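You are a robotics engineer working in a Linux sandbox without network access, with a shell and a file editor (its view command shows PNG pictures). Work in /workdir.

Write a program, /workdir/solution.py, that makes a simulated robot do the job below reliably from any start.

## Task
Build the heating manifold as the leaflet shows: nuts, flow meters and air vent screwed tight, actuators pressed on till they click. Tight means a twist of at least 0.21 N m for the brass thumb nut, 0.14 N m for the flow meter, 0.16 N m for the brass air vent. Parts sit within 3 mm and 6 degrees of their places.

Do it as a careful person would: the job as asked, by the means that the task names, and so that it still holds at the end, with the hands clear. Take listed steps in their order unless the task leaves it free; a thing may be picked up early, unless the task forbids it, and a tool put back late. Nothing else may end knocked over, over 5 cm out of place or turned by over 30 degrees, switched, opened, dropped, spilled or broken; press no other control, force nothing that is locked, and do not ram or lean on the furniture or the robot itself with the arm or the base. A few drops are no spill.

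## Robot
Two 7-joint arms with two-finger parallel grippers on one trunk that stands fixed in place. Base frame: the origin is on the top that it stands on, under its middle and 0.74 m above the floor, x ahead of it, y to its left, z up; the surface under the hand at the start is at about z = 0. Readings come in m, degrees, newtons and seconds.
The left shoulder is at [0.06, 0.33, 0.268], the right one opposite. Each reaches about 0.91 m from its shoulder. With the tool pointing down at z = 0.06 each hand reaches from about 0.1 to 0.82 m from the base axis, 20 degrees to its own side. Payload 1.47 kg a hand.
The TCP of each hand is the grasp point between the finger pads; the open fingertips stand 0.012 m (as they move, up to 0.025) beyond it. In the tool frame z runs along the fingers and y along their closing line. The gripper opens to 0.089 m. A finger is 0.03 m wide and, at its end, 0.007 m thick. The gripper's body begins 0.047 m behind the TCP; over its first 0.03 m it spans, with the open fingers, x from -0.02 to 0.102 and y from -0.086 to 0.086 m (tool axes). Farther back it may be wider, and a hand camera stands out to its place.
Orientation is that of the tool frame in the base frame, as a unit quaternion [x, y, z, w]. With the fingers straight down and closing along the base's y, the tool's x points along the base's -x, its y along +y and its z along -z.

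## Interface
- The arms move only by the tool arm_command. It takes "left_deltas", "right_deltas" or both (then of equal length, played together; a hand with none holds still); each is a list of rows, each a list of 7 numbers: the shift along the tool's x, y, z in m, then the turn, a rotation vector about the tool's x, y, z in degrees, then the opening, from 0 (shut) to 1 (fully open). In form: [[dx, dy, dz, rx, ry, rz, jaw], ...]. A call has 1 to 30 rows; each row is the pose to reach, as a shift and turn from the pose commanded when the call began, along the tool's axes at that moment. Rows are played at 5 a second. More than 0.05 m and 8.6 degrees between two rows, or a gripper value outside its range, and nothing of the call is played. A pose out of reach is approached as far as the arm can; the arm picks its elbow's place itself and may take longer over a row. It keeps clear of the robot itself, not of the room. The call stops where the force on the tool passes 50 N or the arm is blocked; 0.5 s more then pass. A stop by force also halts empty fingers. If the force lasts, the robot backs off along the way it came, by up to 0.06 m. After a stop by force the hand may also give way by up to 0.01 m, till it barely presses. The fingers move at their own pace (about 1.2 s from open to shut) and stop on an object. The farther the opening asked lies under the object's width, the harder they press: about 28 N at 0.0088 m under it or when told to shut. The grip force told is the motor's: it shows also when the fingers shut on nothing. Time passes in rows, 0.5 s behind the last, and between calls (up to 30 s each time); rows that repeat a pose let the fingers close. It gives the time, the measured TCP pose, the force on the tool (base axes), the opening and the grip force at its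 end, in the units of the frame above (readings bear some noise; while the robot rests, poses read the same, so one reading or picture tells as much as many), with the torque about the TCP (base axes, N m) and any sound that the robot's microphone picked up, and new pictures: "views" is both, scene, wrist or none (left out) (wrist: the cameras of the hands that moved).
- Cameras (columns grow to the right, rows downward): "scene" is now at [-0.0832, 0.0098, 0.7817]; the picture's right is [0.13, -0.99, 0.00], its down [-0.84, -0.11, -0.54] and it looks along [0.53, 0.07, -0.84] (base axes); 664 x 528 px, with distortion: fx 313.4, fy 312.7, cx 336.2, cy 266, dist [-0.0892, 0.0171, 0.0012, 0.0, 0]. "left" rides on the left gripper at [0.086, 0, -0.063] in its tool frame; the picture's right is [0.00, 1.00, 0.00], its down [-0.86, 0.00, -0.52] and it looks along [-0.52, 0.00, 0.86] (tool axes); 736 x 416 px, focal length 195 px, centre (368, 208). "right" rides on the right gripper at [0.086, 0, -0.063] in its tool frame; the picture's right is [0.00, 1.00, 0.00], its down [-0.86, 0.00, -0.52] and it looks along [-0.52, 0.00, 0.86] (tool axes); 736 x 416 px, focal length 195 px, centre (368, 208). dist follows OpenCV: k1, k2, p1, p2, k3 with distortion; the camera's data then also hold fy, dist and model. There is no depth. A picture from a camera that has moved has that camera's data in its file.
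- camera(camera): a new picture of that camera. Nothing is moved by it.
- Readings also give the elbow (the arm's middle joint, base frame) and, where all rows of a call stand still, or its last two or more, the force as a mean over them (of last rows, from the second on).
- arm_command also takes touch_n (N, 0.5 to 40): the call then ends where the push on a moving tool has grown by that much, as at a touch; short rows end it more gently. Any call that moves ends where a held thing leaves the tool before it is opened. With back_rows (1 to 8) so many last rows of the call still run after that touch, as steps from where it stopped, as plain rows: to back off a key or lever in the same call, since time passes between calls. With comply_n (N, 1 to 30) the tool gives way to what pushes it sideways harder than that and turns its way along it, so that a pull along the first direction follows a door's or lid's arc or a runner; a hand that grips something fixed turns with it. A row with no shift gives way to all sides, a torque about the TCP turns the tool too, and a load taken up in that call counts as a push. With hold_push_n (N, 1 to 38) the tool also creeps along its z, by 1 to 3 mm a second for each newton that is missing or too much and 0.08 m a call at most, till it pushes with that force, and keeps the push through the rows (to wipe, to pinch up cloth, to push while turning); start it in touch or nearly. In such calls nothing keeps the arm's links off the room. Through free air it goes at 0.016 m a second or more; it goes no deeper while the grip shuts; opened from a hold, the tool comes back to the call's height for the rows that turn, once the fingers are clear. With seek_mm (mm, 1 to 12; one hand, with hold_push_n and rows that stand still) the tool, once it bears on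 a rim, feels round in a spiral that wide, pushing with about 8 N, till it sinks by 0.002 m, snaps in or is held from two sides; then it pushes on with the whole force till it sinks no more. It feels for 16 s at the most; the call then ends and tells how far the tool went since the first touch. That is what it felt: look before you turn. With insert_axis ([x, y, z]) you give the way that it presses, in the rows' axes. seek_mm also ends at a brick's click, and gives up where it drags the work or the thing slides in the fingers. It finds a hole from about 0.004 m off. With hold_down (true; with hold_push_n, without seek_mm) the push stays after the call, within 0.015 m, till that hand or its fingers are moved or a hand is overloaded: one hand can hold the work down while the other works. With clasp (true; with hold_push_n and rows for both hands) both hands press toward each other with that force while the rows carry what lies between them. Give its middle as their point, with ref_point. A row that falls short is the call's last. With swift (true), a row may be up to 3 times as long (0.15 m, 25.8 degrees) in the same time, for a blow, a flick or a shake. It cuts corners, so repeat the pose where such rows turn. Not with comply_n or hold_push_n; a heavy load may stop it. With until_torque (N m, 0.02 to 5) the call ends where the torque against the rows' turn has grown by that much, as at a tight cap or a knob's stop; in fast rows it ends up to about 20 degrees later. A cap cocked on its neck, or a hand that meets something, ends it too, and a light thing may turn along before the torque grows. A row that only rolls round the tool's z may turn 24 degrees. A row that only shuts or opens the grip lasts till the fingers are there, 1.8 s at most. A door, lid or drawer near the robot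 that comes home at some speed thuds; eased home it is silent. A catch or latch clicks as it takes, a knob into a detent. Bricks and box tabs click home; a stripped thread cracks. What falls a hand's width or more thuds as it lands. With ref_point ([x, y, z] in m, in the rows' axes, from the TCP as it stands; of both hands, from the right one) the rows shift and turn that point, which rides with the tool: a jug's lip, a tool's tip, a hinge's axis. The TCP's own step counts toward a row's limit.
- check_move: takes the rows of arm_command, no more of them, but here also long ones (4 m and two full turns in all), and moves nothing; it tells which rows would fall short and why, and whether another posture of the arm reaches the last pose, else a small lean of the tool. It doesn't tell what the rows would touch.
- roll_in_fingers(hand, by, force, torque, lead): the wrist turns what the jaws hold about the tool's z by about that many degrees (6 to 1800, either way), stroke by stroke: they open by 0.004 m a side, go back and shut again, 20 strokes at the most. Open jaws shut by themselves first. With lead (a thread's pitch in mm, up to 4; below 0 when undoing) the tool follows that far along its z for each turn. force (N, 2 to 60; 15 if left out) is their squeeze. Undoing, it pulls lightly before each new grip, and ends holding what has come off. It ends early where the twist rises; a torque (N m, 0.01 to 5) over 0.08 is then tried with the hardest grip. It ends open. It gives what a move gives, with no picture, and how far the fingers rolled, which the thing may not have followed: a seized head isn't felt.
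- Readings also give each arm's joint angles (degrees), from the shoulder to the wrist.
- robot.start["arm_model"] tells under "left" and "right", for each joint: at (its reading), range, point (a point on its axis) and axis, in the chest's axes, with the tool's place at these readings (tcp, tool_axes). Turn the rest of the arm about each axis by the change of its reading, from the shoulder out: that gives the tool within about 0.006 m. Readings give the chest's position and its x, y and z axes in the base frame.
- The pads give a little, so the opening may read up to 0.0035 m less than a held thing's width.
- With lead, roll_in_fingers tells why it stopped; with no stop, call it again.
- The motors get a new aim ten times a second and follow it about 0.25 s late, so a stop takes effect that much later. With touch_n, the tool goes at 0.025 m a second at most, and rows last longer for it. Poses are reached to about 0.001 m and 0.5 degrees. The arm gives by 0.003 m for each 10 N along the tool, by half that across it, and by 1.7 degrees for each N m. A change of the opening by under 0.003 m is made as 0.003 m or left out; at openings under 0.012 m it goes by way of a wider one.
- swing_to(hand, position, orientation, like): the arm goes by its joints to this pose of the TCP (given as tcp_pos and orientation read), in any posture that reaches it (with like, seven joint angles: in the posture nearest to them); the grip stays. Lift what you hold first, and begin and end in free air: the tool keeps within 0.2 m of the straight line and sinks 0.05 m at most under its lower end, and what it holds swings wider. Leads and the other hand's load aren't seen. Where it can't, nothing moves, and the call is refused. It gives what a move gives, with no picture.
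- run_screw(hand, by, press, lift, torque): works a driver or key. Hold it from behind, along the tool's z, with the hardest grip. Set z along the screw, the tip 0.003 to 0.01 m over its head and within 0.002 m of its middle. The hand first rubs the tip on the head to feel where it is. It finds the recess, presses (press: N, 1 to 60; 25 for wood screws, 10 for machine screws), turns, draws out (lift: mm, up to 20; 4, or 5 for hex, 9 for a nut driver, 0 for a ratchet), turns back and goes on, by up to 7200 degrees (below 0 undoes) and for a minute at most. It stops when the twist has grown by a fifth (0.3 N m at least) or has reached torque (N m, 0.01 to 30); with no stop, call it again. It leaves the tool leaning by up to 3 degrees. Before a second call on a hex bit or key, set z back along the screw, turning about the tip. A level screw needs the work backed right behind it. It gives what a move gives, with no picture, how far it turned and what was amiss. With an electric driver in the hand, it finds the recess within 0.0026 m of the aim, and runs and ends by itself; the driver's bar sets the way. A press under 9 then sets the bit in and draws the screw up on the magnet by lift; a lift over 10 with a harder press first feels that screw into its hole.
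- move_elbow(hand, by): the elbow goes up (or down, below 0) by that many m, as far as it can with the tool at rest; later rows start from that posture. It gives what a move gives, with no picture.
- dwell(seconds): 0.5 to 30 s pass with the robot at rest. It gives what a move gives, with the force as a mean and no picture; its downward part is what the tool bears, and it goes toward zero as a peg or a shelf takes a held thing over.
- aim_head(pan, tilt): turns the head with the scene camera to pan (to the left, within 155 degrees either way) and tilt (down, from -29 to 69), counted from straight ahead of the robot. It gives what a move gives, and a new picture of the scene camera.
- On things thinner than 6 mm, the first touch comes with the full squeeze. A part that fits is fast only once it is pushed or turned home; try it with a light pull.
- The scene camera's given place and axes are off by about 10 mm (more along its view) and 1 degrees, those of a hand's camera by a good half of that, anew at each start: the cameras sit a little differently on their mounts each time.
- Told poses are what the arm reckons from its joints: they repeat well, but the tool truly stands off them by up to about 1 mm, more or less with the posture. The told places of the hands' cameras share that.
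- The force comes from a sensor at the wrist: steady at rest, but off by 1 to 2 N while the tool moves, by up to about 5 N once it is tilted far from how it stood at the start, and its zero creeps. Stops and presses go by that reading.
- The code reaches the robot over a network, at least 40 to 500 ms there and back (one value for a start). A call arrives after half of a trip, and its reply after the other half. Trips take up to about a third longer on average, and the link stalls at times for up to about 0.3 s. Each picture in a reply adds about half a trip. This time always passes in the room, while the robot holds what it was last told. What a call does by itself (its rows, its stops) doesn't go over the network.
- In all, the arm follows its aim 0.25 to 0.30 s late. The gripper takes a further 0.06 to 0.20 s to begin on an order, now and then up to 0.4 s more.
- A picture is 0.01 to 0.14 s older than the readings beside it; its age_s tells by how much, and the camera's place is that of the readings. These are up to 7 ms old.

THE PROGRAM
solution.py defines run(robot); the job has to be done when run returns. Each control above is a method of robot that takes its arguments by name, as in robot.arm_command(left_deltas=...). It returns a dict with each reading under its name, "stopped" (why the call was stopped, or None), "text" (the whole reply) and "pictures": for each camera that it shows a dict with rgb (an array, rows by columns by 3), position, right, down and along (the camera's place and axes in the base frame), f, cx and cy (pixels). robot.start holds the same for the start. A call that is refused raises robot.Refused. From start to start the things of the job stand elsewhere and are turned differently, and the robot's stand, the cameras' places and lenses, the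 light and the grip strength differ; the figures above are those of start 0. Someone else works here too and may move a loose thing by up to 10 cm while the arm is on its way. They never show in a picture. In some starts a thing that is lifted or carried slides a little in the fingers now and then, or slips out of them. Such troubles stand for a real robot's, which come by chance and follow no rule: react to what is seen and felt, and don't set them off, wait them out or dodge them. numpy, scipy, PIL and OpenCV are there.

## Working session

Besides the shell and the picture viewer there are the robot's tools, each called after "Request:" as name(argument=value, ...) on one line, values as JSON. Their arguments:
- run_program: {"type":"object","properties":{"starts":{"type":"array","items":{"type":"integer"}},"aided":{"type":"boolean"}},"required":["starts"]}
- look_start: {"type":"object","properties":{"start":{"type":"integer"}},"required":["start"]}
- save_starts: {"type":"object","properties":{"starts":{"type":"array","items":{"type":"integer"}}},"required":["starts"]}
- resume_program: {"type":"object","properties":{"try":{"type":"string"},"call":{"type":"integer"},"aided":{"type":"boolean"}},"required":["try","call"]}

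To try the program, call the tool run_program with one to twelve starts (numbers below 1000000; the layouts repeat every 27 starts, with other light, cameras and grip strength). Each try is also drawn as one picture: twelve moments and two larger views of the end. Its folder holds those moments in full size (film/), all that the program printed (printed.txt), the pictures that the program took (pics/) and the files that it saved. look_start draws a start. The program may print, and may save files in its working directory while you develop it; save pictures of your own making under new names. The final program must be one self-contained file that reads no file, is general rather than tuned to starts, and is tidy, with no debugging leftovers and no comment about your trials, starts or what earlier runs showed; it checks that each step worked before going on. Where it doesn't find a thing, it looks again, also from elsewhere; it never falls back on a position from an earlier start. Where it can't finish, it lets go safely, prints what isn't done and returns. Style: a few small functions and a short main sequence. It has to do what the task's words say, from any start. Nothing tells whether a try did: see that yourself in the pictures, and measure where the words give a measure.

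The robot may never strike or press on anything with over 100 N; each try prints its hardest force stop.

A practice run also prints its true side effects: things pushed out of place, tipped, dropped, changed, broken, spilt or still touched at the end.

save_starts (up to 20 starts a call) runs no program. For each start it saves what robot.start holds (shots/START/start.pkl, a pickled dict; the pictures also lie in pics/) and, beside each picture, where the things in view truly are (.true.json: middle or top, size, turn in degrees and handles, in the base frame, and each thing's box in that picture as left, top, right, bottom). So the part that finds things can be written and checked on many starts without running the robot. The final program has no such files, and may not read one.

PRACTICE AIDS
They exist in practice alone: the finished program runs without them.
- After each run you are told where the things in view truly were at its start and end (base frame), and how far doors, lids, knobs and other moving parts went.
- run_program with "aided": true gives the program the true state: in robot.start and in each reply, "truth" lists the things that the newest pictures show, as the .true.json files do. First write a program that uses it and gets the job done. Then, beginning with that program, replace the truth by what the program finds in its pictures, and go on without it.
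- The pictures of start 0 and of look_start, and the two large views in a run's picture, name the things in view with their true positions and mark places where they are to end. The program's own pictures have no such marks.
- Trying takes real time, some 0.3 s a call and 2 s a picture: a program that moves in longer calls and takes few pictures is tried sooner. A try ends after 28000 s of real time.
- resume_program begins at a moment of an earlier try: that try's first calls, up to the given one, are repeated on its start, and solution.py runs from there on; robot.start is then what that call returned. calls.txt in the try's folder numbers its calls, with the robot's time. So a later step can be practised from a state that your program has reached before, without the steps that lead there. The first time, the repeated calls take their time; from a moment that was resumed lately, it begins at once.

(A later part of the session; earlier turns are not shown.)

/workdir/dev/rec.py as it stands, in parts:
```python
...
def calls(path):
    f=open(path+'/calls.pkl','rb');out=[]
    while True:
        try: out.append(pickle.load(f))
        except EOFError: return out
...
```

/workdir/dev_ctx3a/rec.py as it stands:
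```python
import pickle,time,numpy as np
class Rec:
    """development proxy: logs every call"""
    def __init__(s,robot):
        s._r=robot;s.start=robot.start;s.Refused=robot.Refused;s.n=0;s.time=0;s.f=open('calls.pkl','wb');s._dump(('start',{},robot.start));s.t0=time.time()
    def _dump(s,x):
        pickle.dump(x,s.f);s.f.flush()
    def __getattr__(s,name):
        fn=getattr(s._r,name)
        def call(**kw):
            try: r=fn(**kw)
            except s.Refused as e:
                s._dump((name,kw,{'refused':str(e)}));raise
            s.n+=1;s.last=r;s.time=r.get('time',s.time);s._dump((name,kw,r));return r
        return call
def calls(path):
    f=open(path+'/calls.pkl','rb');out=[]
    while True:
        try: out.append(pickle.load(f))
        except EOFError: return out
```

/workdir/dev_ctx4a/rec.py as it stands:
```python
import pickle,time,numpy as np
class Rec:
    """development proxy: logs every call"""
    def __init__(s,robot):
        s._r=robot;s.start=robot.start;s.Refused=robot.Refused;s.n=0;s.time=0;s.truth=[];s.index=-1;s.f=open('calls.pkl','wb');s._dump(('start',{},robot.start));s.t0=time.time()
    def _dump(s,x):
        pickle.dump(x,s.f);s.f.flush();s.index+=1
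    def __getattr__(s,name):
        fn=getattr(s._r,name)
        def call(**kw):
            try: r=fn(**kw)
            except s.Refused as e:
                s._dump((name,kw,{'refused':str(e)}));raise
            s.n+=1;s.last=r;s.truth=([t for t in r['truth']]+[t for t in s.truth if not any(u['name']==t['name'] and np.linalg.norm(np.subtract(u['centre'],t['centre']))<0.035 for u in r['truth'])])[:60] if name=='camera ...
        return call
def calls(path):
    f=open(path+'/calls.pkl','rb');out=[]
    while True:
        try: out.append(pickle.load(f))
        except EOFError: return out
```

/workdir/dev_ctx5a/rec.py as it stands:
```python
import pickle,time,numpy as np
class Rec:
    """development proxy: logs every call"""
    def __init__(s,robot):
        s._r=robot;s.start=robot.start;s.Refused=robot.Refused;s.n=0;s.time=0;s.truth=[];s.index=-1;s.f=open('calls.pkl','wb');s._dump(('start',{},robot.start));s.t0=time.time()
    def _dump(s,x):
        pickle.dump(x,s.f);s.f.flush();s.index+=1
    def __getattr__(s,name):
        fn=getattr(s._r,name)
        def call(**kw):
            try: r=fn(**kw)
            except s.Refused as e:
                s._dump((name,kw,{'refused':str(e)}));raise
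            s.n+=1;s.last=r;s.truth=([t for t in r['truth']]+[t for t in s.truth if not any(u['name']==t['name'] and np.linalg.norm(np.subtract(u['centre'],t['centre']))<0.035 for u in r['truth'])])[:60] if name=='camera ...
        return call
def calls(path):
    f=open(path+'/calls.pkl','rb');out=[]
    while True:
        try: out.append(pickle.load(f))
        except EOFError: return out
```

```bash
cd /workdir; cat > tmp/cl.py <<'E'
import sys;sys.path.insert(0,'/workdir/dev')
from rec import calls
import numpy as np
from scipy.spatial.transform import Rotation
run,a,b=sys.argv[1],int(sys.argv[2]),int(sys.argv[3])
cs=calls('/workdir/runs/'+run);off=int(sys.argv[4]) if len(sys.argv)>4 else 0;k=off-1
for n,kw,r in cs:
    k+='refused' not in r
    if not a<=k<=b or n in('dwell','start'): continue
    side='left' if ('left_deltas' in kw or kw.get('hand')=='left') else 'right'
    kk=' '.join('%s=%s'%(x[:7],len(v) if 'deltas' in x else np.round(v,2).tolist() if isinstance(v,list) else v) for x,v in kw.items())
    if 'text' in r and 'time' in r and n!='camera':
        R=Rotation.from_quat(r[side+'_orientation']).as_matrix()
        print(k,n[:4],kk,np.round(np.array(r[side+'_tcp_pos'])*1000,1).tolist(),'tilt%.0f'%np.degrees(np.arccos(-R[2,2])),'F',r[side+'_ft_force'],'w%.1f'%(1000*r[side+'_grip_width']),'j',np.round(r[side+'_joint angles']).astype(int).tolist(),r['text'].split('head pan')[-1].split(']',1)[1].replace('\n',' ').replace('the force on the tool changed by as much as was asked; the commanded pose now lies on the row\'s line, as far along as the tool got','touch')[:260])
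    else: print(k,n[:4],kk,r.get('refused',''))
E
python3 tmp/cl.py 023_start140 497 516; grep -A8 "^\[49[0-9]" runs/023_start140/notes.txt | cut -c1-180 | head -14;  python3 tmp/cl.py 023_start147 283 292; grep -B5 -A8 "swing_to" runs/023_start147/notes.txt | cut -c1-180
```

```text
497 arm_ right_d=21 touch_n=8 [454.5, 2.0, 122.2] tiltnan F [0.7, -0.9, 0.7] w30.8 j [48, 16, -8, 115, 3, 49, -1]  stopped in row 21 (right hand): touch
498 arm_ right_d=1 [454.5, 2.0, 122.1] tiltnan F [0.9, -0.7, -0.1] w40.9 j [48, 16, -8, 115, 3, 49, -1] 
499 arm_ right_d=4 [454.5, 1.7, 182.9] tilt0 F [0.5, -0.4, 0.1] w40.9 j [48, 11, -8, 111, 2, 58, 0] 
500 arm_ right_d=5 [375.7, -60.8, 200.7] tilt0 F [0.9, -0.3, -0.2] w88.8 j [48, -9, -7, 131, -1, 58, 3] 
501 came camera=right 
502 arm_ right_d=4 [454.1, 1.8, 201.9] tilt0 F [0.9, -0.5, 0.0] w88.8 j [47, 10, -7, 109, 1, 61, 1] 
503 came camera=right 
504 arm_ right_d=20 [159.8, -550.3, 299.0] tilt0 F [0.8, -0.3, -0.2] w88.8 j [-2, -66, -35, 141, -32, 100, -24] 
505 arm_ left_de=28 [550.0, -110.2, 309.6] tilt1 F [-0.8, -0.7, 0.1] w88.5 j [40, 52, 7, 25, -5, 102, -78] 
508 arm_ left_de=1 [550.2, -109.9, 310.0] tilt1 F [-0.8, -0.8, 0.0] w88.5 j [40, 52, 7, 25, -5, 102, -78] 
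509 arm_ left_de=2 [549.8, -108.7, 311.6] tilt1 F [-0.7, -1.2, 0.0] w88.5 j [40, 52, 7, 25, -5, 103, -78] 
510 arm_ left_de=8 [549.9, -109.8, 312.1] tilt1 F [-0.8, -0.9, 0.0] w88.5 j [40, 53, 7, 24, -5, 103, -79] 
513 arm_ left_de=1 [550.0, -109.7, 312.0] tilt1 F [-0.7, -0.7, 0.1] w88.5 j [40, 53, 7, 24, -5, 103, -79] 
514 arm_ left_de=3 [548.7, -108.8, 314.0] tilt1 F [-0.9, -0.8, -0.1] w88.5 j [40, 52, 7, 24, -5, 103, -79] 
515 arm_ left_de=8 [548.7, -108.9, 313.7] tilt1 F [-0.8, -0.9, 0.0] w88.5 j [40, 52, 7, 24, -5, 103, -79] 
[493 1808s] hold collar(315,-270,85|0){-0.5,-0.5,-0.0|0} [1.5,0.46] 30.8
[495 1812s] hold collar(454,2,164|0){-1.0,-0.8,-0.4|0} [1.37,0.44] 30.8
[495 1812s] track [-0.15,-0.46] 0.0359 base [408.5,50.9] [0.05,0.54] [1.26,0.5] [-0.06,0.26]
[497 1820s] poke [0.0,0.0] -0.441 [0.34,0.67] [0.7,-0.9,0.7]
[503 1827s] track [0.29,0.23] 0.0336 base [408.8,51.1] [0.4,0.56] [1.09,0.49] [0.75,0.43]
[503 1827s] inspect collar(455,2,102|0){-0.6,0.3,0.0|0} 0 [-0.12,0.13] 5.35e-13 [0.5,0.6] [0.6]
[503 1827s] === step 12
[505 1840s] TROUBLE the left arm was held up: it fell short
[509 1846s] === step 12
[510 1848s] TROUBLE the left arm was held up: it fell short
[514 1854s] === step 12
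[515 1855s] TROUBLE the left arm was held up: it fell short
283 arm_ right_d=5 [329.5, -95.2, 177.9] tilt61 F [0.5, 0.5, -0.4] w42.0 j [13, -21, -1, 162, 79, 60, -134] 
284 arm_ right_d=26 [159.7, -549.5, 299.1] tilt0 F [0.0, -0.2, -0.7] w42.0 j [-50, -50, -10, 144, -8, 85, -56] 
285 came camera=left 
286 arm_ left_de=4 [331.6, 23.9, 298.7] tilt61 F [1.9, -1.5, -0.9] w20.1 j [-43, -57, 48, 151, 96, 102, 159] 
286 swin hand=left positio=[0.46, -0.0, 0.3] like=[39.99, 7.13, 0.0, 96.77, 0.0, 76.09, -139.29] orienta=[-0.01, 1.0, 0.0, 0.0] it found no way there; nothing moved
289 arm_ left_de=6 [331.5, 24.2, 353.2] tilt61 F [1.7, -1.6, -1.0] w20.1 j [-43, -57, 42, 145, 92, 105, 165] 
290 arm_ left_de=30 [315.7, 36.8, 282.2] tilt33 F [0.1, -0.4, -2.0] w20.1 j [-42, -44, 54, 131, 63, 98, 4] 
291 arm_ left_de=30 [304.5, 46.7, 230.8] tilt10 F [-0.2, -0.5, -1.0] w20.1 j [-22, -34, 56, 132, 38, 77, -109] 
292 arm_ left_de=19 [243.3, 51.1, 76.3] tilt0 F [-0.5, -0.9, -0.7] w19.5 j [-12, -26, 72, 154, 39, 42, -152] 
[258 1003s] === step 7
[264 1030s] take meter(195,-292,14|110){-0.5,-1.3,1.8|-2} right tilt 18 cost 175 fits 0 spare 16
[270 1042s] hold meter(205,-296,82|110){-0.4,-1.0,1.7|-2} [1.17,0.26] 26.1
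[278 1067s] pass meter(330,15,140|61){0.1,-0.4,2.1|-3} -> meter(331,15,140|61){-0.5,0.1,1.9|-3} [1.71,0.3]
[285 1082s] hold meter(331,15,139|61){-0.9,1.4,1.8|-3} [1.27,0.21] 20.1
[286 1085s] TROUBLE swing_to was refused: it found no way there; nothing moved
[295 1115s] laid down meter(243,50,40|0)
[295 1115s] === step 7
[301 1131s] take meter(244,51,39|1){-0.9,-0.2,1.1|-1} left tilt 1 cost 71 fits 0 spare 16
[307 1142s] hold meter(244,50,109|0){-1.4,-0.3,1.5|0} [1.07,0.27] 19.5
[311 1150s] laid down meter(243,50,40|0){-0.4,0.7,-0.0|0}
[315 1163s] take meter(243,50,37|0){-0.0,-0.4,2.8|0} left tilt 0 cost 71 fits 0 spare 16
[321 1174s] hold meter(243,50,107|0){-1.2,0.9,3.3|0} [1.14,0.31] 19.5
[325 1182s] laid down meter(243,50,40|0){-0.4,-0.3,-0.0|0}/workdir/tmp/cl.py:14: RuntimeWarning: invalid value encountered in arccos
  print(k,n[:4],kk,np.round(np.array(r[side+'_tcp_pos'])*1000,1).tolist(),'tilt%.0f'%np.degrees(np.arccos(-R[2,2])),'F',r[side+'_ft_force'],'w%.1f'%(1000*r[side+'_grip_width']),'j',np.round(r[side+'_joint angles']).astype(int).tolist(),r['text'].split('head pan')[-1].split(']',1)[1].replace('\n',' ').replace('the force on the tool changed by as much as was asked; the commanded pose now lies on the row\'s line, as far along as the tool got','touch')[:260])
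```

```bash
cd /workdir; sed -i 's/np.arccos(-R\[2,2\])/np.arccos(min(1,-R[2,2]))/' tmp/cl.py; python3 - <<'E'
import sys;sys.path.insert(0,'dev');from rec import calls
import numpy as np
from scipy.spatial.transform import Rotation as Ro
cs=calls('runs/023_start140')
for k in (505,510):
    n,kw,r=cs[k];pr=next(c[2] for c in cs[k-1::-1] if 'left_tcp_pos' in c[2]);R=Ro.from_quat(pr['left_orientation']).as_matrix();p=np.array(pr['left_tcp_pos'])
    print([np.round((p+R@row[:3])*1000).astype(int).tolist() for row in np.array(kw['left_deltas'])],r['time']-pr['time']);print(r['text'][-500:])
E
```

```text
[[161, 550, 311], [196, 550, 311], [231, 550, 311], [265, 550, 311], [300, 550, 311], [314, 513, 311], [328, 477, 311], [342, 440, 311], [356, 403, 311], [370, 367, 311], [384, 330, 311], [398, 293, 311], [412, 256, 311], [426, 220, 311], [440, 183, 311], [454, 146, 311], [468, 109, 311], [482, 73, 311], [496, 36, 311], [510, -1, 311], [524, -37, 311], [538, -74, 311], [552, -111, 311], [566, -148, 311], [566, -148, 274], [566, -148, 237], [566, -148, 200], [566, -148, 200]] 6.2000000000000455
tcp_pos: [0.1599, -0.5504, 0.299]
right_orientation: [1.0, 0.001, -0.001, -0.002]
right_ft_force: [0.8, -0.4, -0.1]
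right_torque: [0.05, 0.1, 0.01]
right_grip_width: 0.0888
right_grasp_force: 0.1
right_joint angles: [-2.0, -66.4, -35.1, 140.6, -32.1, 99.7, -23.7]
right_elbow: [-0.192, -0.352, 0.4249]
left joints allow a turn about the tool's z of: [100.0, -260.0]
chest position: [-0.0001, -0.0002, 0.268]
chest axes: [[1.0, 0.0, 0.0], [0.0, 1.0, 0.0], [0.0, 0.0, 1.0]]
head pan, tilt: [11.7, 59.4]
[[554, -118, 311], [558, -128, 311], [562, -138, 311], [566, -147, 311], [566, -147, 274], [566, -147, 237], [566, -147, 200], [566, -147, 200]] 1.6000000000001364
_tcp_pos: [0.16, -0.5503, 0.299]
right_orientation: [1.0, 0.001, -0.001, -0.002]
right_ft_force: [0.9, -0.3, -0.2]
right_torque: [0.04, 0.1, 0.01]
right_grip_width: 0.0888
right_grasp_force: 0.1
right_joint angles: [-2.0, -66.4, -35.1, 140.6, -32.1, 99.7, -23.7]
right_elbow: [-0.1919, -0.3519, 0.425]
left joints allow a turn about the tool's z of: [100.0, -260.0]
chest position: [-0.0001, -0.0002, 0.268]
chest axes: [[1.0, 0.0, 0.0], [0.0, 1.0, 0.0], [0.0, 0.0, 1.0]]
head pan, tilt: [11.7, 59.4]
```

```bash
cd /workdir && ls && wc -l dev/*.py
```

```text
dev
dev_ctx3a
dev_ctx4a
dev_ctx5a
dev_ctx5b
pics
runs
shots
solution.py
start0
tmp
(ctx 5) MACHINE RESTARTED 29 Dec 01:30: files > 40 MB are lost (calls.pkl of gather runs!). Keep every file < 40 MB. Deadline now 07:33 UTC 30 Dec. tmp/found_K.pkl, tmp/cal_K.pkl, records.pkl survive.
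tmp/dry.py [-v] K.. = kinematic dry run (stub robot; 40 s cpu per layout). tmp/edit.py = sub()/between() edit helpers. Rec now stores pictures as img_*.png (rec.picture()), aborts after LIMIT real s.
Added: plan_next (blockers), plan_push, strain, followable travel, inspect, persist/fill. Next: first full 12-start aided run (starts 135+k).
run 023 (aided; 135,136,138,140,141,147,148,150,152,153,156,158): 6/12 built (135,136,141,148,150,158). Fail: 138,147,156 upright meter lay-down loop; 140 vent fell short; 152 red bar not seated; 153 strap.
    50 dev/ba.py
    96 dev/base.py
     3 dev/build.py
    12 dev/data.py
    19 dev/ds.py
    59 dev/ev.py
    16 dev/geo.py
    55 dev/harness.py
    86 dev/p0_head.py
   281 dev/p1_shapes.py
   394 dev/p2_see.py
   221 dev/p3_arm.py
   313 dev/p4_plan.py
   254 dev/p5_work.py
   174 dev/p6_job.py
    28 dev/rec.py
    22 dev/sheet.py
     8 dev/up.py
    21 dev/view.py
  2112 total
```

```bash
cd /workdir && cat dev/p0_head.py dev/p1_shapes.py
```

```text
"""Builds the heating manifold of the leaflet with two arms, guided by the hand cameras."""
import collections
import contextlib
import copy
import functools
import heapq
import itertools

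import cv2
import numpy as np
from scipy.spatial import cKDTree
from scipy.spatial.transform import Rotation

MM = 0.001
X, Y, Z = np.eye(3)
FULL_OPEN = 0.0888


class Trouble(Exception):
    """A step did not work out; whoever catches this looks again and tries anew."""


# ---------------------------------------------------------------- poses

def unit(v):
    return v / (np.linalg.norm(v, axis=-1, keepdims=True) + 1e-12)


def spin(axis, degrees):
    return cv2.Rodrigues(unit(np.asarray(axis, float)) * np.radians(degrees))[0]


def rotvec(R):
    return Rotation.from_matrix(R).as_rotvec()


def angle(a, b):
    return np.degrees(np.arccos(np.clip(unit(a) @ unit(b), -1, 1)))


def turn_onto(a, b):
    """The shortest turn that takes direction a to direction b."""
    axis = np.cross(a, b)
    if np.linalg.norm(axis) < 1e-9:
        axis = np.cross(a, X if abs(unit(a)[0]) < 0.9 else Y)
    return spin(axis, angle(a, b))


class Pose:
    def __init__(self, p=(0, 0, 0), R=np.eye(3)):
        self.p, self.R = np.array(p, float), np.array(R, float)

    def __matmul__(self, other):
        return Pose(self.p + self.R @ other.p, self.R @ other.R)

    def __call__(self, points):
        return np.asarray(points) @ self.R.T + self.p

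    def inv(self):
        return Pose(-self.R.T @ self.p, self.R.T)

    def local(self, points):
        return (np.asarray(points) - self.p) @ self.R

    def shifted(self, by):
        return Pose(self.p + by, self.R)

    def nudged(self, step):
        """Shifted by step[:3] and turned by the rotation vector step[3:], both in its own axes."""
        return self @ Pose(step[:3], cv2.Rodrigues(np.array(step[3:], float))[0])

    def back(self, by):
        return self.shifted(-by * self.axis)

    def step_to(self, other):
        return np.r_[self.local(other.p), rotvec(self.R.T @ other.R)]

    @property
    def axis(self):
        return self.R[:, 2]


def pointing_down(heading, lean=0.0):
    """Tool axes. At heading 0 the camera is on the robot's side; a lean above 0 lowers the camera."""
    return spin(Z, heading) @ spin(Y, -lean).T @ np.diag([-1.0, 1.0, -1.0])


# ---------------------------------------------------------------- shapes (given in mm, kept in m)

class Round:
    """A piece turned about an upright axis; `bore` hollows it and `taper` is its radius at the top."""

    def __init__(self, look, bottom, top, radius, taper=None, bore=0.0, x=0.0, y=0.0):
        self.look, self.centre = look, np.array([x, y, 0]) * MM
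        self.bottom, self.top, self.bore = bottom * MM, top * MM, bore * MM
        self.radii = np.array([radius, taper or radius]) * MM
        self.flat = top - bottom < 0.5

    def circle(self, radius, z, spacing):
        count = max(8, int(2 * np.pi * radius / spacing))
        a = np.arange(count) * 2 * np.pi / count
        out = np.stack([np.cos(a), np.sin(a), 0 * a], 1)
        return self.centre + out * radius + Z * z, out

    def creases(self, spacing):
        rims = [(self.radii[1], self.top)] + [(self.radii[0], self.bottom)] * (not self.flat)
        rims += [(self.bore, z) for _, z in rims if self.bore]
        return [(p, np.cross(Z, out)) for p, out in (self.circle(r, z, spacing) for r, z in rims)]

    def limbs(self, eye, spacing):
        if self.top - self.bottom < 4 * MM:
            return []
        count = max(2, int((self.top - self.bottom) / spacing))
        share = (np.arange(count)[:, None] + 0.5) / count
        dx, dy = (eye - self.centre)[:2]
        half = np.arccos(min(1.0, self.radii[0] / (np.hypot(dx, dy) + 1e-9)))
        found = []
        for a in np.arctan2(dy, dx) + np.array([half, -half]):
            low, high = (np.array([r * np.cos(a), r * np.sin(a), z]) for r, z in zip(self.radii, (self.bottom, self.top)))
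            found.append((self.centre + low + share * (high - low), np.tile(unit(high - low), (count, 1))))
        return found

    def skin(self, spacing):
        found = []
        count = int(np.ceil((self.top - self.bottom) / spacing)) * (not self.flat)
        for share in (np.arange(count) + 0.5) / max(count, 1):
            radius = self.radii @ [1 - share, share]
            p, out = self.circle(radius, self.bottom + share * (self.top - self.bottom), spacing)
            found.append((p, out, 2 * np.pi * radius * (self.top - self.bottom) / count / len(p)))
        for outer, z, way in [(self.radii[1], self.top, Z), (self.radii[0], self.bottom, -Z)][:2 - self.flat]:
            count = int(np.ceil((outer - self.bore) / spacing))
            for radius in self.bore + (np.arange(count) + 0.5) / count * (outer - self.bore):
                p, out = self.circle(radius, z, spacing)
                found.append((p, 0 * out + way, 2 * np.pi * radius * (outer - self.bore) / count / len(p)))
        return found

    def span(self, start, way, radius):
        s = start[:, :2] - self.centre[:2]
        a, b = (way[:, :2] ** 2).sum(1) + 1e-18, (s * way[:, :2]).sum(1)
        root = np.sqrt(np.maximum(b * b - a * ((s * s).sum(1) - radius ** 2), 0))
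        return (-b - root) / a, (-b + root) / a

    def cuts(self, start, way, slack):
        """Which of the segments from start to start + way pass through this piece."""
        if self.flat:
            return np.zeros(len(start), bool)
        enter, leave = self.span(start, way, self.radii.min() - slack)
        t = (np.array([[self.bottom + slack], [self.top - slack]]) - start[:, 2]) / (way[:, 2] + 1e-12)
        enter, leave = np.maximum(np.maximum(enter, t.min(0)), 0), np.minimum(np.minimum(leave, t.max(0)), 1)
        if not self.bore:
            return enter < leave
        inner = self.span(start, way, self.bore + slack)
        return (enter < leave) & ((enter < inner[0]) | (leave > inner[1]))

    def distance(self, points):
        out = np.linalg.norm((points - self.centre)[..., :2], axis=-1) - self.radii.max()
        over = np.abs(points[..., 2] - (self.top + self.bottom) / 2) - (self.top - self.bottom) / 2
        return np.hypot(np.maximum(out, 0), np.maximum(over, 0)) + np.minimum(np.maximum(out, over), 0)


class Block:
    """A box; one without thickness is a printed patch. Only sharp ones are fitted by their edges."""

    def __init__(self, look, xs, ys, zs, sharp=True):
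        self.look, self.sharp = look, sharp
        self.low, self.high = np.sort([xs, ys, zs], axis=1).T * MM
        self.size = self.high - self.low

    def grid(self, axes, spacing):
        """Points spread along the given axes, at both ends of the others."""
        ticks = []
        for k in range(3):
            count = max(1, int(round(self.size[k] / spacing)))
            spread = self.low[k] + (np.arange(count) + 0.5) / count * self.size[k]
            ticks.append(spread if k in axes else np.unique([self.low[k], self.high[k]]))
        return np.stack(np.meshgrid(*ticks), -1).reshape(-1, 3)

    def creases(self, spacing):
        lines = [(self.grid([k], spacing), k) for k in range(3) if self.size[k] > 2.5 * MM and self.sharp]
        return [(p, 0 * p + np.eye(3)[k]) for p, k in lines]

    def limbs(self, eye, spacing):
        return []

    def skin(self, spacing):
        found = []
        for k in range(3):
            across = [j for j in range(3) if j != k]
            if self.size[across].min() > 0:
                p = self.grid(across, spacing)
                side = np.sign(p[:, [k]] - (self.low + self.high)[k] / 2) if self.size[k] else np.sign(p[:, [k]])
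                found.append((p, side * np.eye(3)[k], self.size[across].prod() * (1 + bool(self.size[k])) / len(p)))
        return found

    def cuts(self, start, way, slack):
        if self.size.min() <= 2 * slack:
            return np.zeros(len(start), bool)
        t = (np.array([self.low + slack, self.high - slack])[:, None] - start) / (way + 1e-12)
        return np.maximum(t.min(0).max(1), 0) < np.minimum(t.max(0).min(1), 1)

    def distance(self, points):
        out = np.abs(points - (self.low + self.high) / 2) - self.size / 2
        return np.linalg.norm(np.maximum(out, 0), axis=-1) + np.minimum(out.max(-1), 0)


class Shape:
    """Pieces in one frame; a later piece covers the skin of an earlier one."""

    def __init__(self, *pieces, spacing=3.0):
        self.pieces, self.spacing = pieces, spacing * MM
        self.creases = [line for piece in pieces for line in piece.creases(self.spacing)]
        points, normals, areas, looks = [], [], [], []
        for k, piece in enumerate(pieces):
            for p, n, area in piece.skin(1.4 * self.spacing):
                bare = np.ones(len(p), bool)
                for j, other in enumerate(pieces):
                    if j != k:
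                        bare &= other.distance(p + n * 0.3 * MM * (j < k)) > 0.1 * MM * (j > k)
                points.append(p[bare])
                normals.append(n[bare])
                areas += [area] * bare.sum()
                looks += [piece.look] * bare.sum()
        self.points, self.normals = np.vstack(points), np.vstack(normals)
        self.areas, self.looks = np.array(areas), np.array(looks)
        self.corners = np.vstack([self.points] + [p for p, _ in self.creases])
        self.middle = (self.corners.min(0) + self.corners.max(0)) / 2
        self.reach = np.linalg.norm(self.corners - self.middle, axis=1).max()

    def hides(self, points, eye, slack=0.3 * MM):
        return np.any([piece.cuts(points, eye - points, slack) for piece in self.pieces if piece.look != "clear"], 0)

    def distance(self, points):
        return np.min([piece.distance(points) for piece in self.pieces], 0)

    def upper_side(self, pose):
        """The skin that shows from above in this pose: its points, their shares of it, and their looks."""
        shares = self.areas * (self.normals @ pose.R[2])
        shown = (shares > 0.3 * self.areas) & ~self.hides(self.points, pose.local(Z))
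        return pose(self.points[shown]), shares[shown] / shares[shown].sum(), self.looks[shown]

    def outline(self, eye):
        """Points and directions of the edges that show from the eye."""
        lines = self.creases + [line for piece in self.pieces for line in piece.limbs(eye, self.spacing)]
        points, tangents = (np.vstack(part) for part in zip(*lines))
        shown = ~self.hides(points, eye)
        return points[shown], tangents[shown]


def bar_shape(colour):
    """Along x lies the bar, with the thermometer well at +x; z points up from its axis."""
    pieces = [Block("steel", (-142, 142), (-16, 16), (-12, 12)), Block("steel", (-142, 142), (-12, 12), (-16, 16)),
              Block("steel", (-142, 142), (-14.3, 14.3), (-14.3, 14.3), sharp=False),
              Round("brass", 16, 37, 9, bore=4, x=WELL), Round("brass", 16, 19, 14, x=VENT_PORT)]
    pieces.append(Round("brass", 19, 28, 6.5, x=VENT_PORT) if colour == "red" else Round("brass", 19, 25, 9, x=VENT_PORT))
    for x in PORTS:
        pieces += [Round("brass", -38, -16, 10, x=x), Round("brass", 16, 19, 14, x=x)]
        pieces.append(Round("brass", 19, 31, 8, x=x) if colour == "red" else Round("brass", 19, 31, 12.5, x=x))
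    for s in (-1, 1):
        pieces += [Block("brass", (142 * s, 155 * s), (-14, 14), (-12, 12), sharp=False),
                   Block(colour, (-70, 70), (16 * s, 16 * s), (-6, 6)),
                   Block(colour, (105 * s, 109 * s), (-13, 13), (16.3, 16.3))]
        pieces += [Block(colour, (105 * s, 109 * s), (y, y), (-12, 12)) for y in (-16.3, 16.3)]
    return Shape(*pieces, spacing=5)


def base_shape():
    """The origin is the middle of the plate's top."""
    pieces = [Block("plate", (-85, 85), (-150, 150), (-6, 0))]
    for s, colour in ((1, "red"), (-1, "blue")):
        pieces += [Block(colour, (69 * s, 81 * s), (-70, 70), (0.2, 0.2)), Block(colour, (7 * s, 21 * s), (-25, 25), (0.2, 0.2)),
                   Block("steel", (-71, 71), (78 * s, 98 * s), (0, 31), sharp=False), Round("steel", 31, 90, 3, y=STUD * s)]
        pieces += [Block("steel", (x, x + 6), (78 * s, 98 * s), (31, 50), sharp=False) for x in (-67.5, -28.5, 22.5, 61.5)]
    return Shape(*pieces, spacing=5)


def thermometer_shape(colour):
    return Shape(Round("steel", 0, 21, 3.5), Round(colour, 21, 31, 18), Round("white", 31, 31, 15.2))


def fingertip(opening):
    """How far the fingertips stand beyond the TCP: they swing on 55 mm links."""
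    return np.sqrt(0.055 ** 2 - (opening / 2 - 0.009) ** 2) - 0.030


@functools.cache
def hand_shape(width, opening):
    """The hand with its camera, and the room that its fingers sweep between the two openings."""
    tip, inner, outer = fingertip(width) / MM, width / 2 / MM, opening / 2 / MM
    pieces = [Block("white", (-34, 34), (-54, 54), (-100, -47)), Round("white", -240, -100, 45)]
    for s in (-1, 1):
        pieces += [Block("black", (-half, half), (s * inner, s * (outer + thick)), (tip - far, tip - near))
                   for half, thick, near, far in ((15, 7, 0, 14), (15, 12, 14, 42), (16, 22, 42, 56), (12, 36, 56, 66), (12, 50, 66, 85))]
    return Shape(*pieces, Block("clear", (34, 102), (-30, 30), (-90, -47)), spacing=6)


def fixtures_shape():
    """What is fixed to the bench around the base: rests for the bars, pegs for the thermometers, and a label."""
    rests = [Block("wood", (x - 8, x + 8), (y - 28, y + 28), (-6, 20)) for x in (-88, 88) for y in (244, 334)]
    pegs = [Round("wood", -6, 20, 11, x=70, y=y) for y in (-292, -362)]
    return Shape(*rests, *pegs, Block("white", (265, 305), (-410, -245), (-7, -5)))


PORTS, WELL, VENT_PORT, STUD, BAR_OFFSET = (-50, 0, 50), 127, -127, 88, 45
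MAT_TOP, PLATE_TOP = 0.009, 0.015
SHAPES = {
    "base": base_shape(),
    "stripes": Shape(*(piece for piece in base_shape().pieces if piece.look in ("red", "blue"))),
    "fixtures": fixtures_shape(),
    "leaflet": Shape(Block("white", (0, 150), (-214, 214), (-10, 305)), spacing=8),
    "robot": Shape(Round("black", 0, 400, 32), Round("black", 0, 12, 55), *(Round("white", 0, top, radius, x=60, y=y)
                   for y in (-330, 330) for top, radius in ((12, 66), (330, 50))),
                   *(Block("white", (-40, 20), (y - 30, y + 30), (0, 70)) for y in (-330, 330)), spacing=8),
    "red bar": bar_shape("red"),
    "blue bar": bar_shape("blue"),
    "strap": Shape(Block("steel", (-66, 66), (-10, 10), (0, 10)), Block("steel", (-66, -62), (-10, 10), (-5, 0), False),
                   Block("steel", (62, 66), (-10, 10), (-5, 0), False), Round("black", 10, 10, 4)),
    "nut": Shape(Round("brass", 0, 5.5, 7), Round("brass", 5.5, 14, 14), Round("black", 14, 14, 2.5)),
    "meter": Shape(Round("brass", 0, 15, 12.5), Round("black", 15, 27, 9.5), Round("clear", 27, 62, 7)),
    "collar": Shape(Round("red", 0, 13, 15.3, bore=9.8)),
    "vent": Shape(Round("brass", 0, 14, 11.5), Round("brass", 14, 47, 15), Round("black", 47, 56, 4.2)),
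    "actuator": Shape(Round("grey", 0, 8.2, 17.8), Round("white", 8.2, 31, 21), Round("grey", 31, 34.2, 21), Round("white", 34.2, 45.5, 21),
                      Round("white", 45.5, 50, 21, 17), Round("blue", 50, 51, 9.2)),
    "red thermometer": thermometer_shape("red"),
    "blue thermometer": thermometer_shape("blue"),
}

PARTS = {"red bar": 1, "blue bar": 1, "strap": 2, "nut": 2, "meter": 3, "collar": 3, "vent": 1, "actuator": 3,
         "red thermometer": 1, "blue thermometer": 1}
BARS = ("red bar", "blue bar")
ROUND = set(PARTS) - {*BARS, "strap"}

# The ways in which a thing can rest, each with the headings that look different.
UPRIGHT, AROUND, LEANING = (np.eye(3), [0]), range(0, 360, 20), 35
RESTS = {"base": [UPRIGHT], "strap": [(np.eye(3), range(0, 180, 6))],
         "nut": [UPRIGHT, (spin(Y, LEANING), AROUND[::2])], "collar": [UPRIGHT, (spin(Y, LEANING), AROUND[::2])],
         "meter": [UPRIGHT, (spin(Y, 97), AROUND)], "vent": [UPRIGHT, (spin(Y, 90), AROUND)],
         "actuator": [UPRIGHT, (spin(Y, 90), AROUND)]}
for colour in ("red", "blue"):
    RESTS[colour + " bar"] = [(spin(X, roll), range(0, 360, 5)) for roll in (0, 90, -90)]
    RESTS[colour + " thermometer"] = [UPRIGHT, (spin(Y, 53), AROUND[::2]), (spin(Y, 180), [0])]

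# Further ways in which a part may lie once it has been dropped.
UPSIDE_DOWN, ON_EDGE = (spin(Y, 180), [0]), (spin(Y, 90), AROUND[::2])
TUMBLED = {"nut": [UPSIDE_DOWN, ON_EDGE], "collar": [ON_EDGE], "actuator": [UPSIDE_DOWN],
           "strap": [(spin(X, roll), range(0, span, 6)) for roll, span in ((90, 360), (180, 180))]}


# ---------------------------------------------------------------- the leaflet

Seat = collections.namedtuple("Seat", "kind support x y z turn", defaults=[0])
LEAFLET = [
    [Seat("red bar", "base", 45, 0, 46, -90), Seat("blue bar", "base", -45, 0, 46, -90)],
    [Seat("strap", "base", 0, y, 62.5) for y in (STUD, -STUD)],
    [Seat("nut", "base", 0, y, 72.5) for y in (STUD, -STUD)],
    [Seat("meter", "red bar", x, 0, 20) for x in PORTS],
    [Seat("collar", "red bar", x, 0, 34.5) for x in PORTS],
    [Seat("vent", "red bar", VENT_PORT, 0, 20)],
    [Seat("actuator", "blue bar", x, 0, 20) for x in PORTS],
    [Seat(colour + " thermometer", colour + " bar", WELL, 0, 18) for colour in ("red", "blue")],
]

# How a part goes on: the heights (mm) over its final place at which it meets the rim of its seat and at which it
# rests once it has slid on; for a thread, the pitch (mm) and the twist (N m) that counts as tight.
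Joint = collections.namedtuple("Joint", "rim rest pitch tight", defaults=[0, 0, 0])
JOINTS = {"red bar": Joint(20), "blue bar": Joint(20), "strap": Joint(25.5), "nut": Joint(15.5, 5.5, 1.0, 0.21),
          "meter": Joint(10, 5, 1.5, 0.14), "collar": Joint(48), "vent": Joint(10, 5, 1.5, 0.16), "actuator": Joint(10, 2),
          "red thermometer": Joint(19), "blue thermometer": Joint(19)}
```

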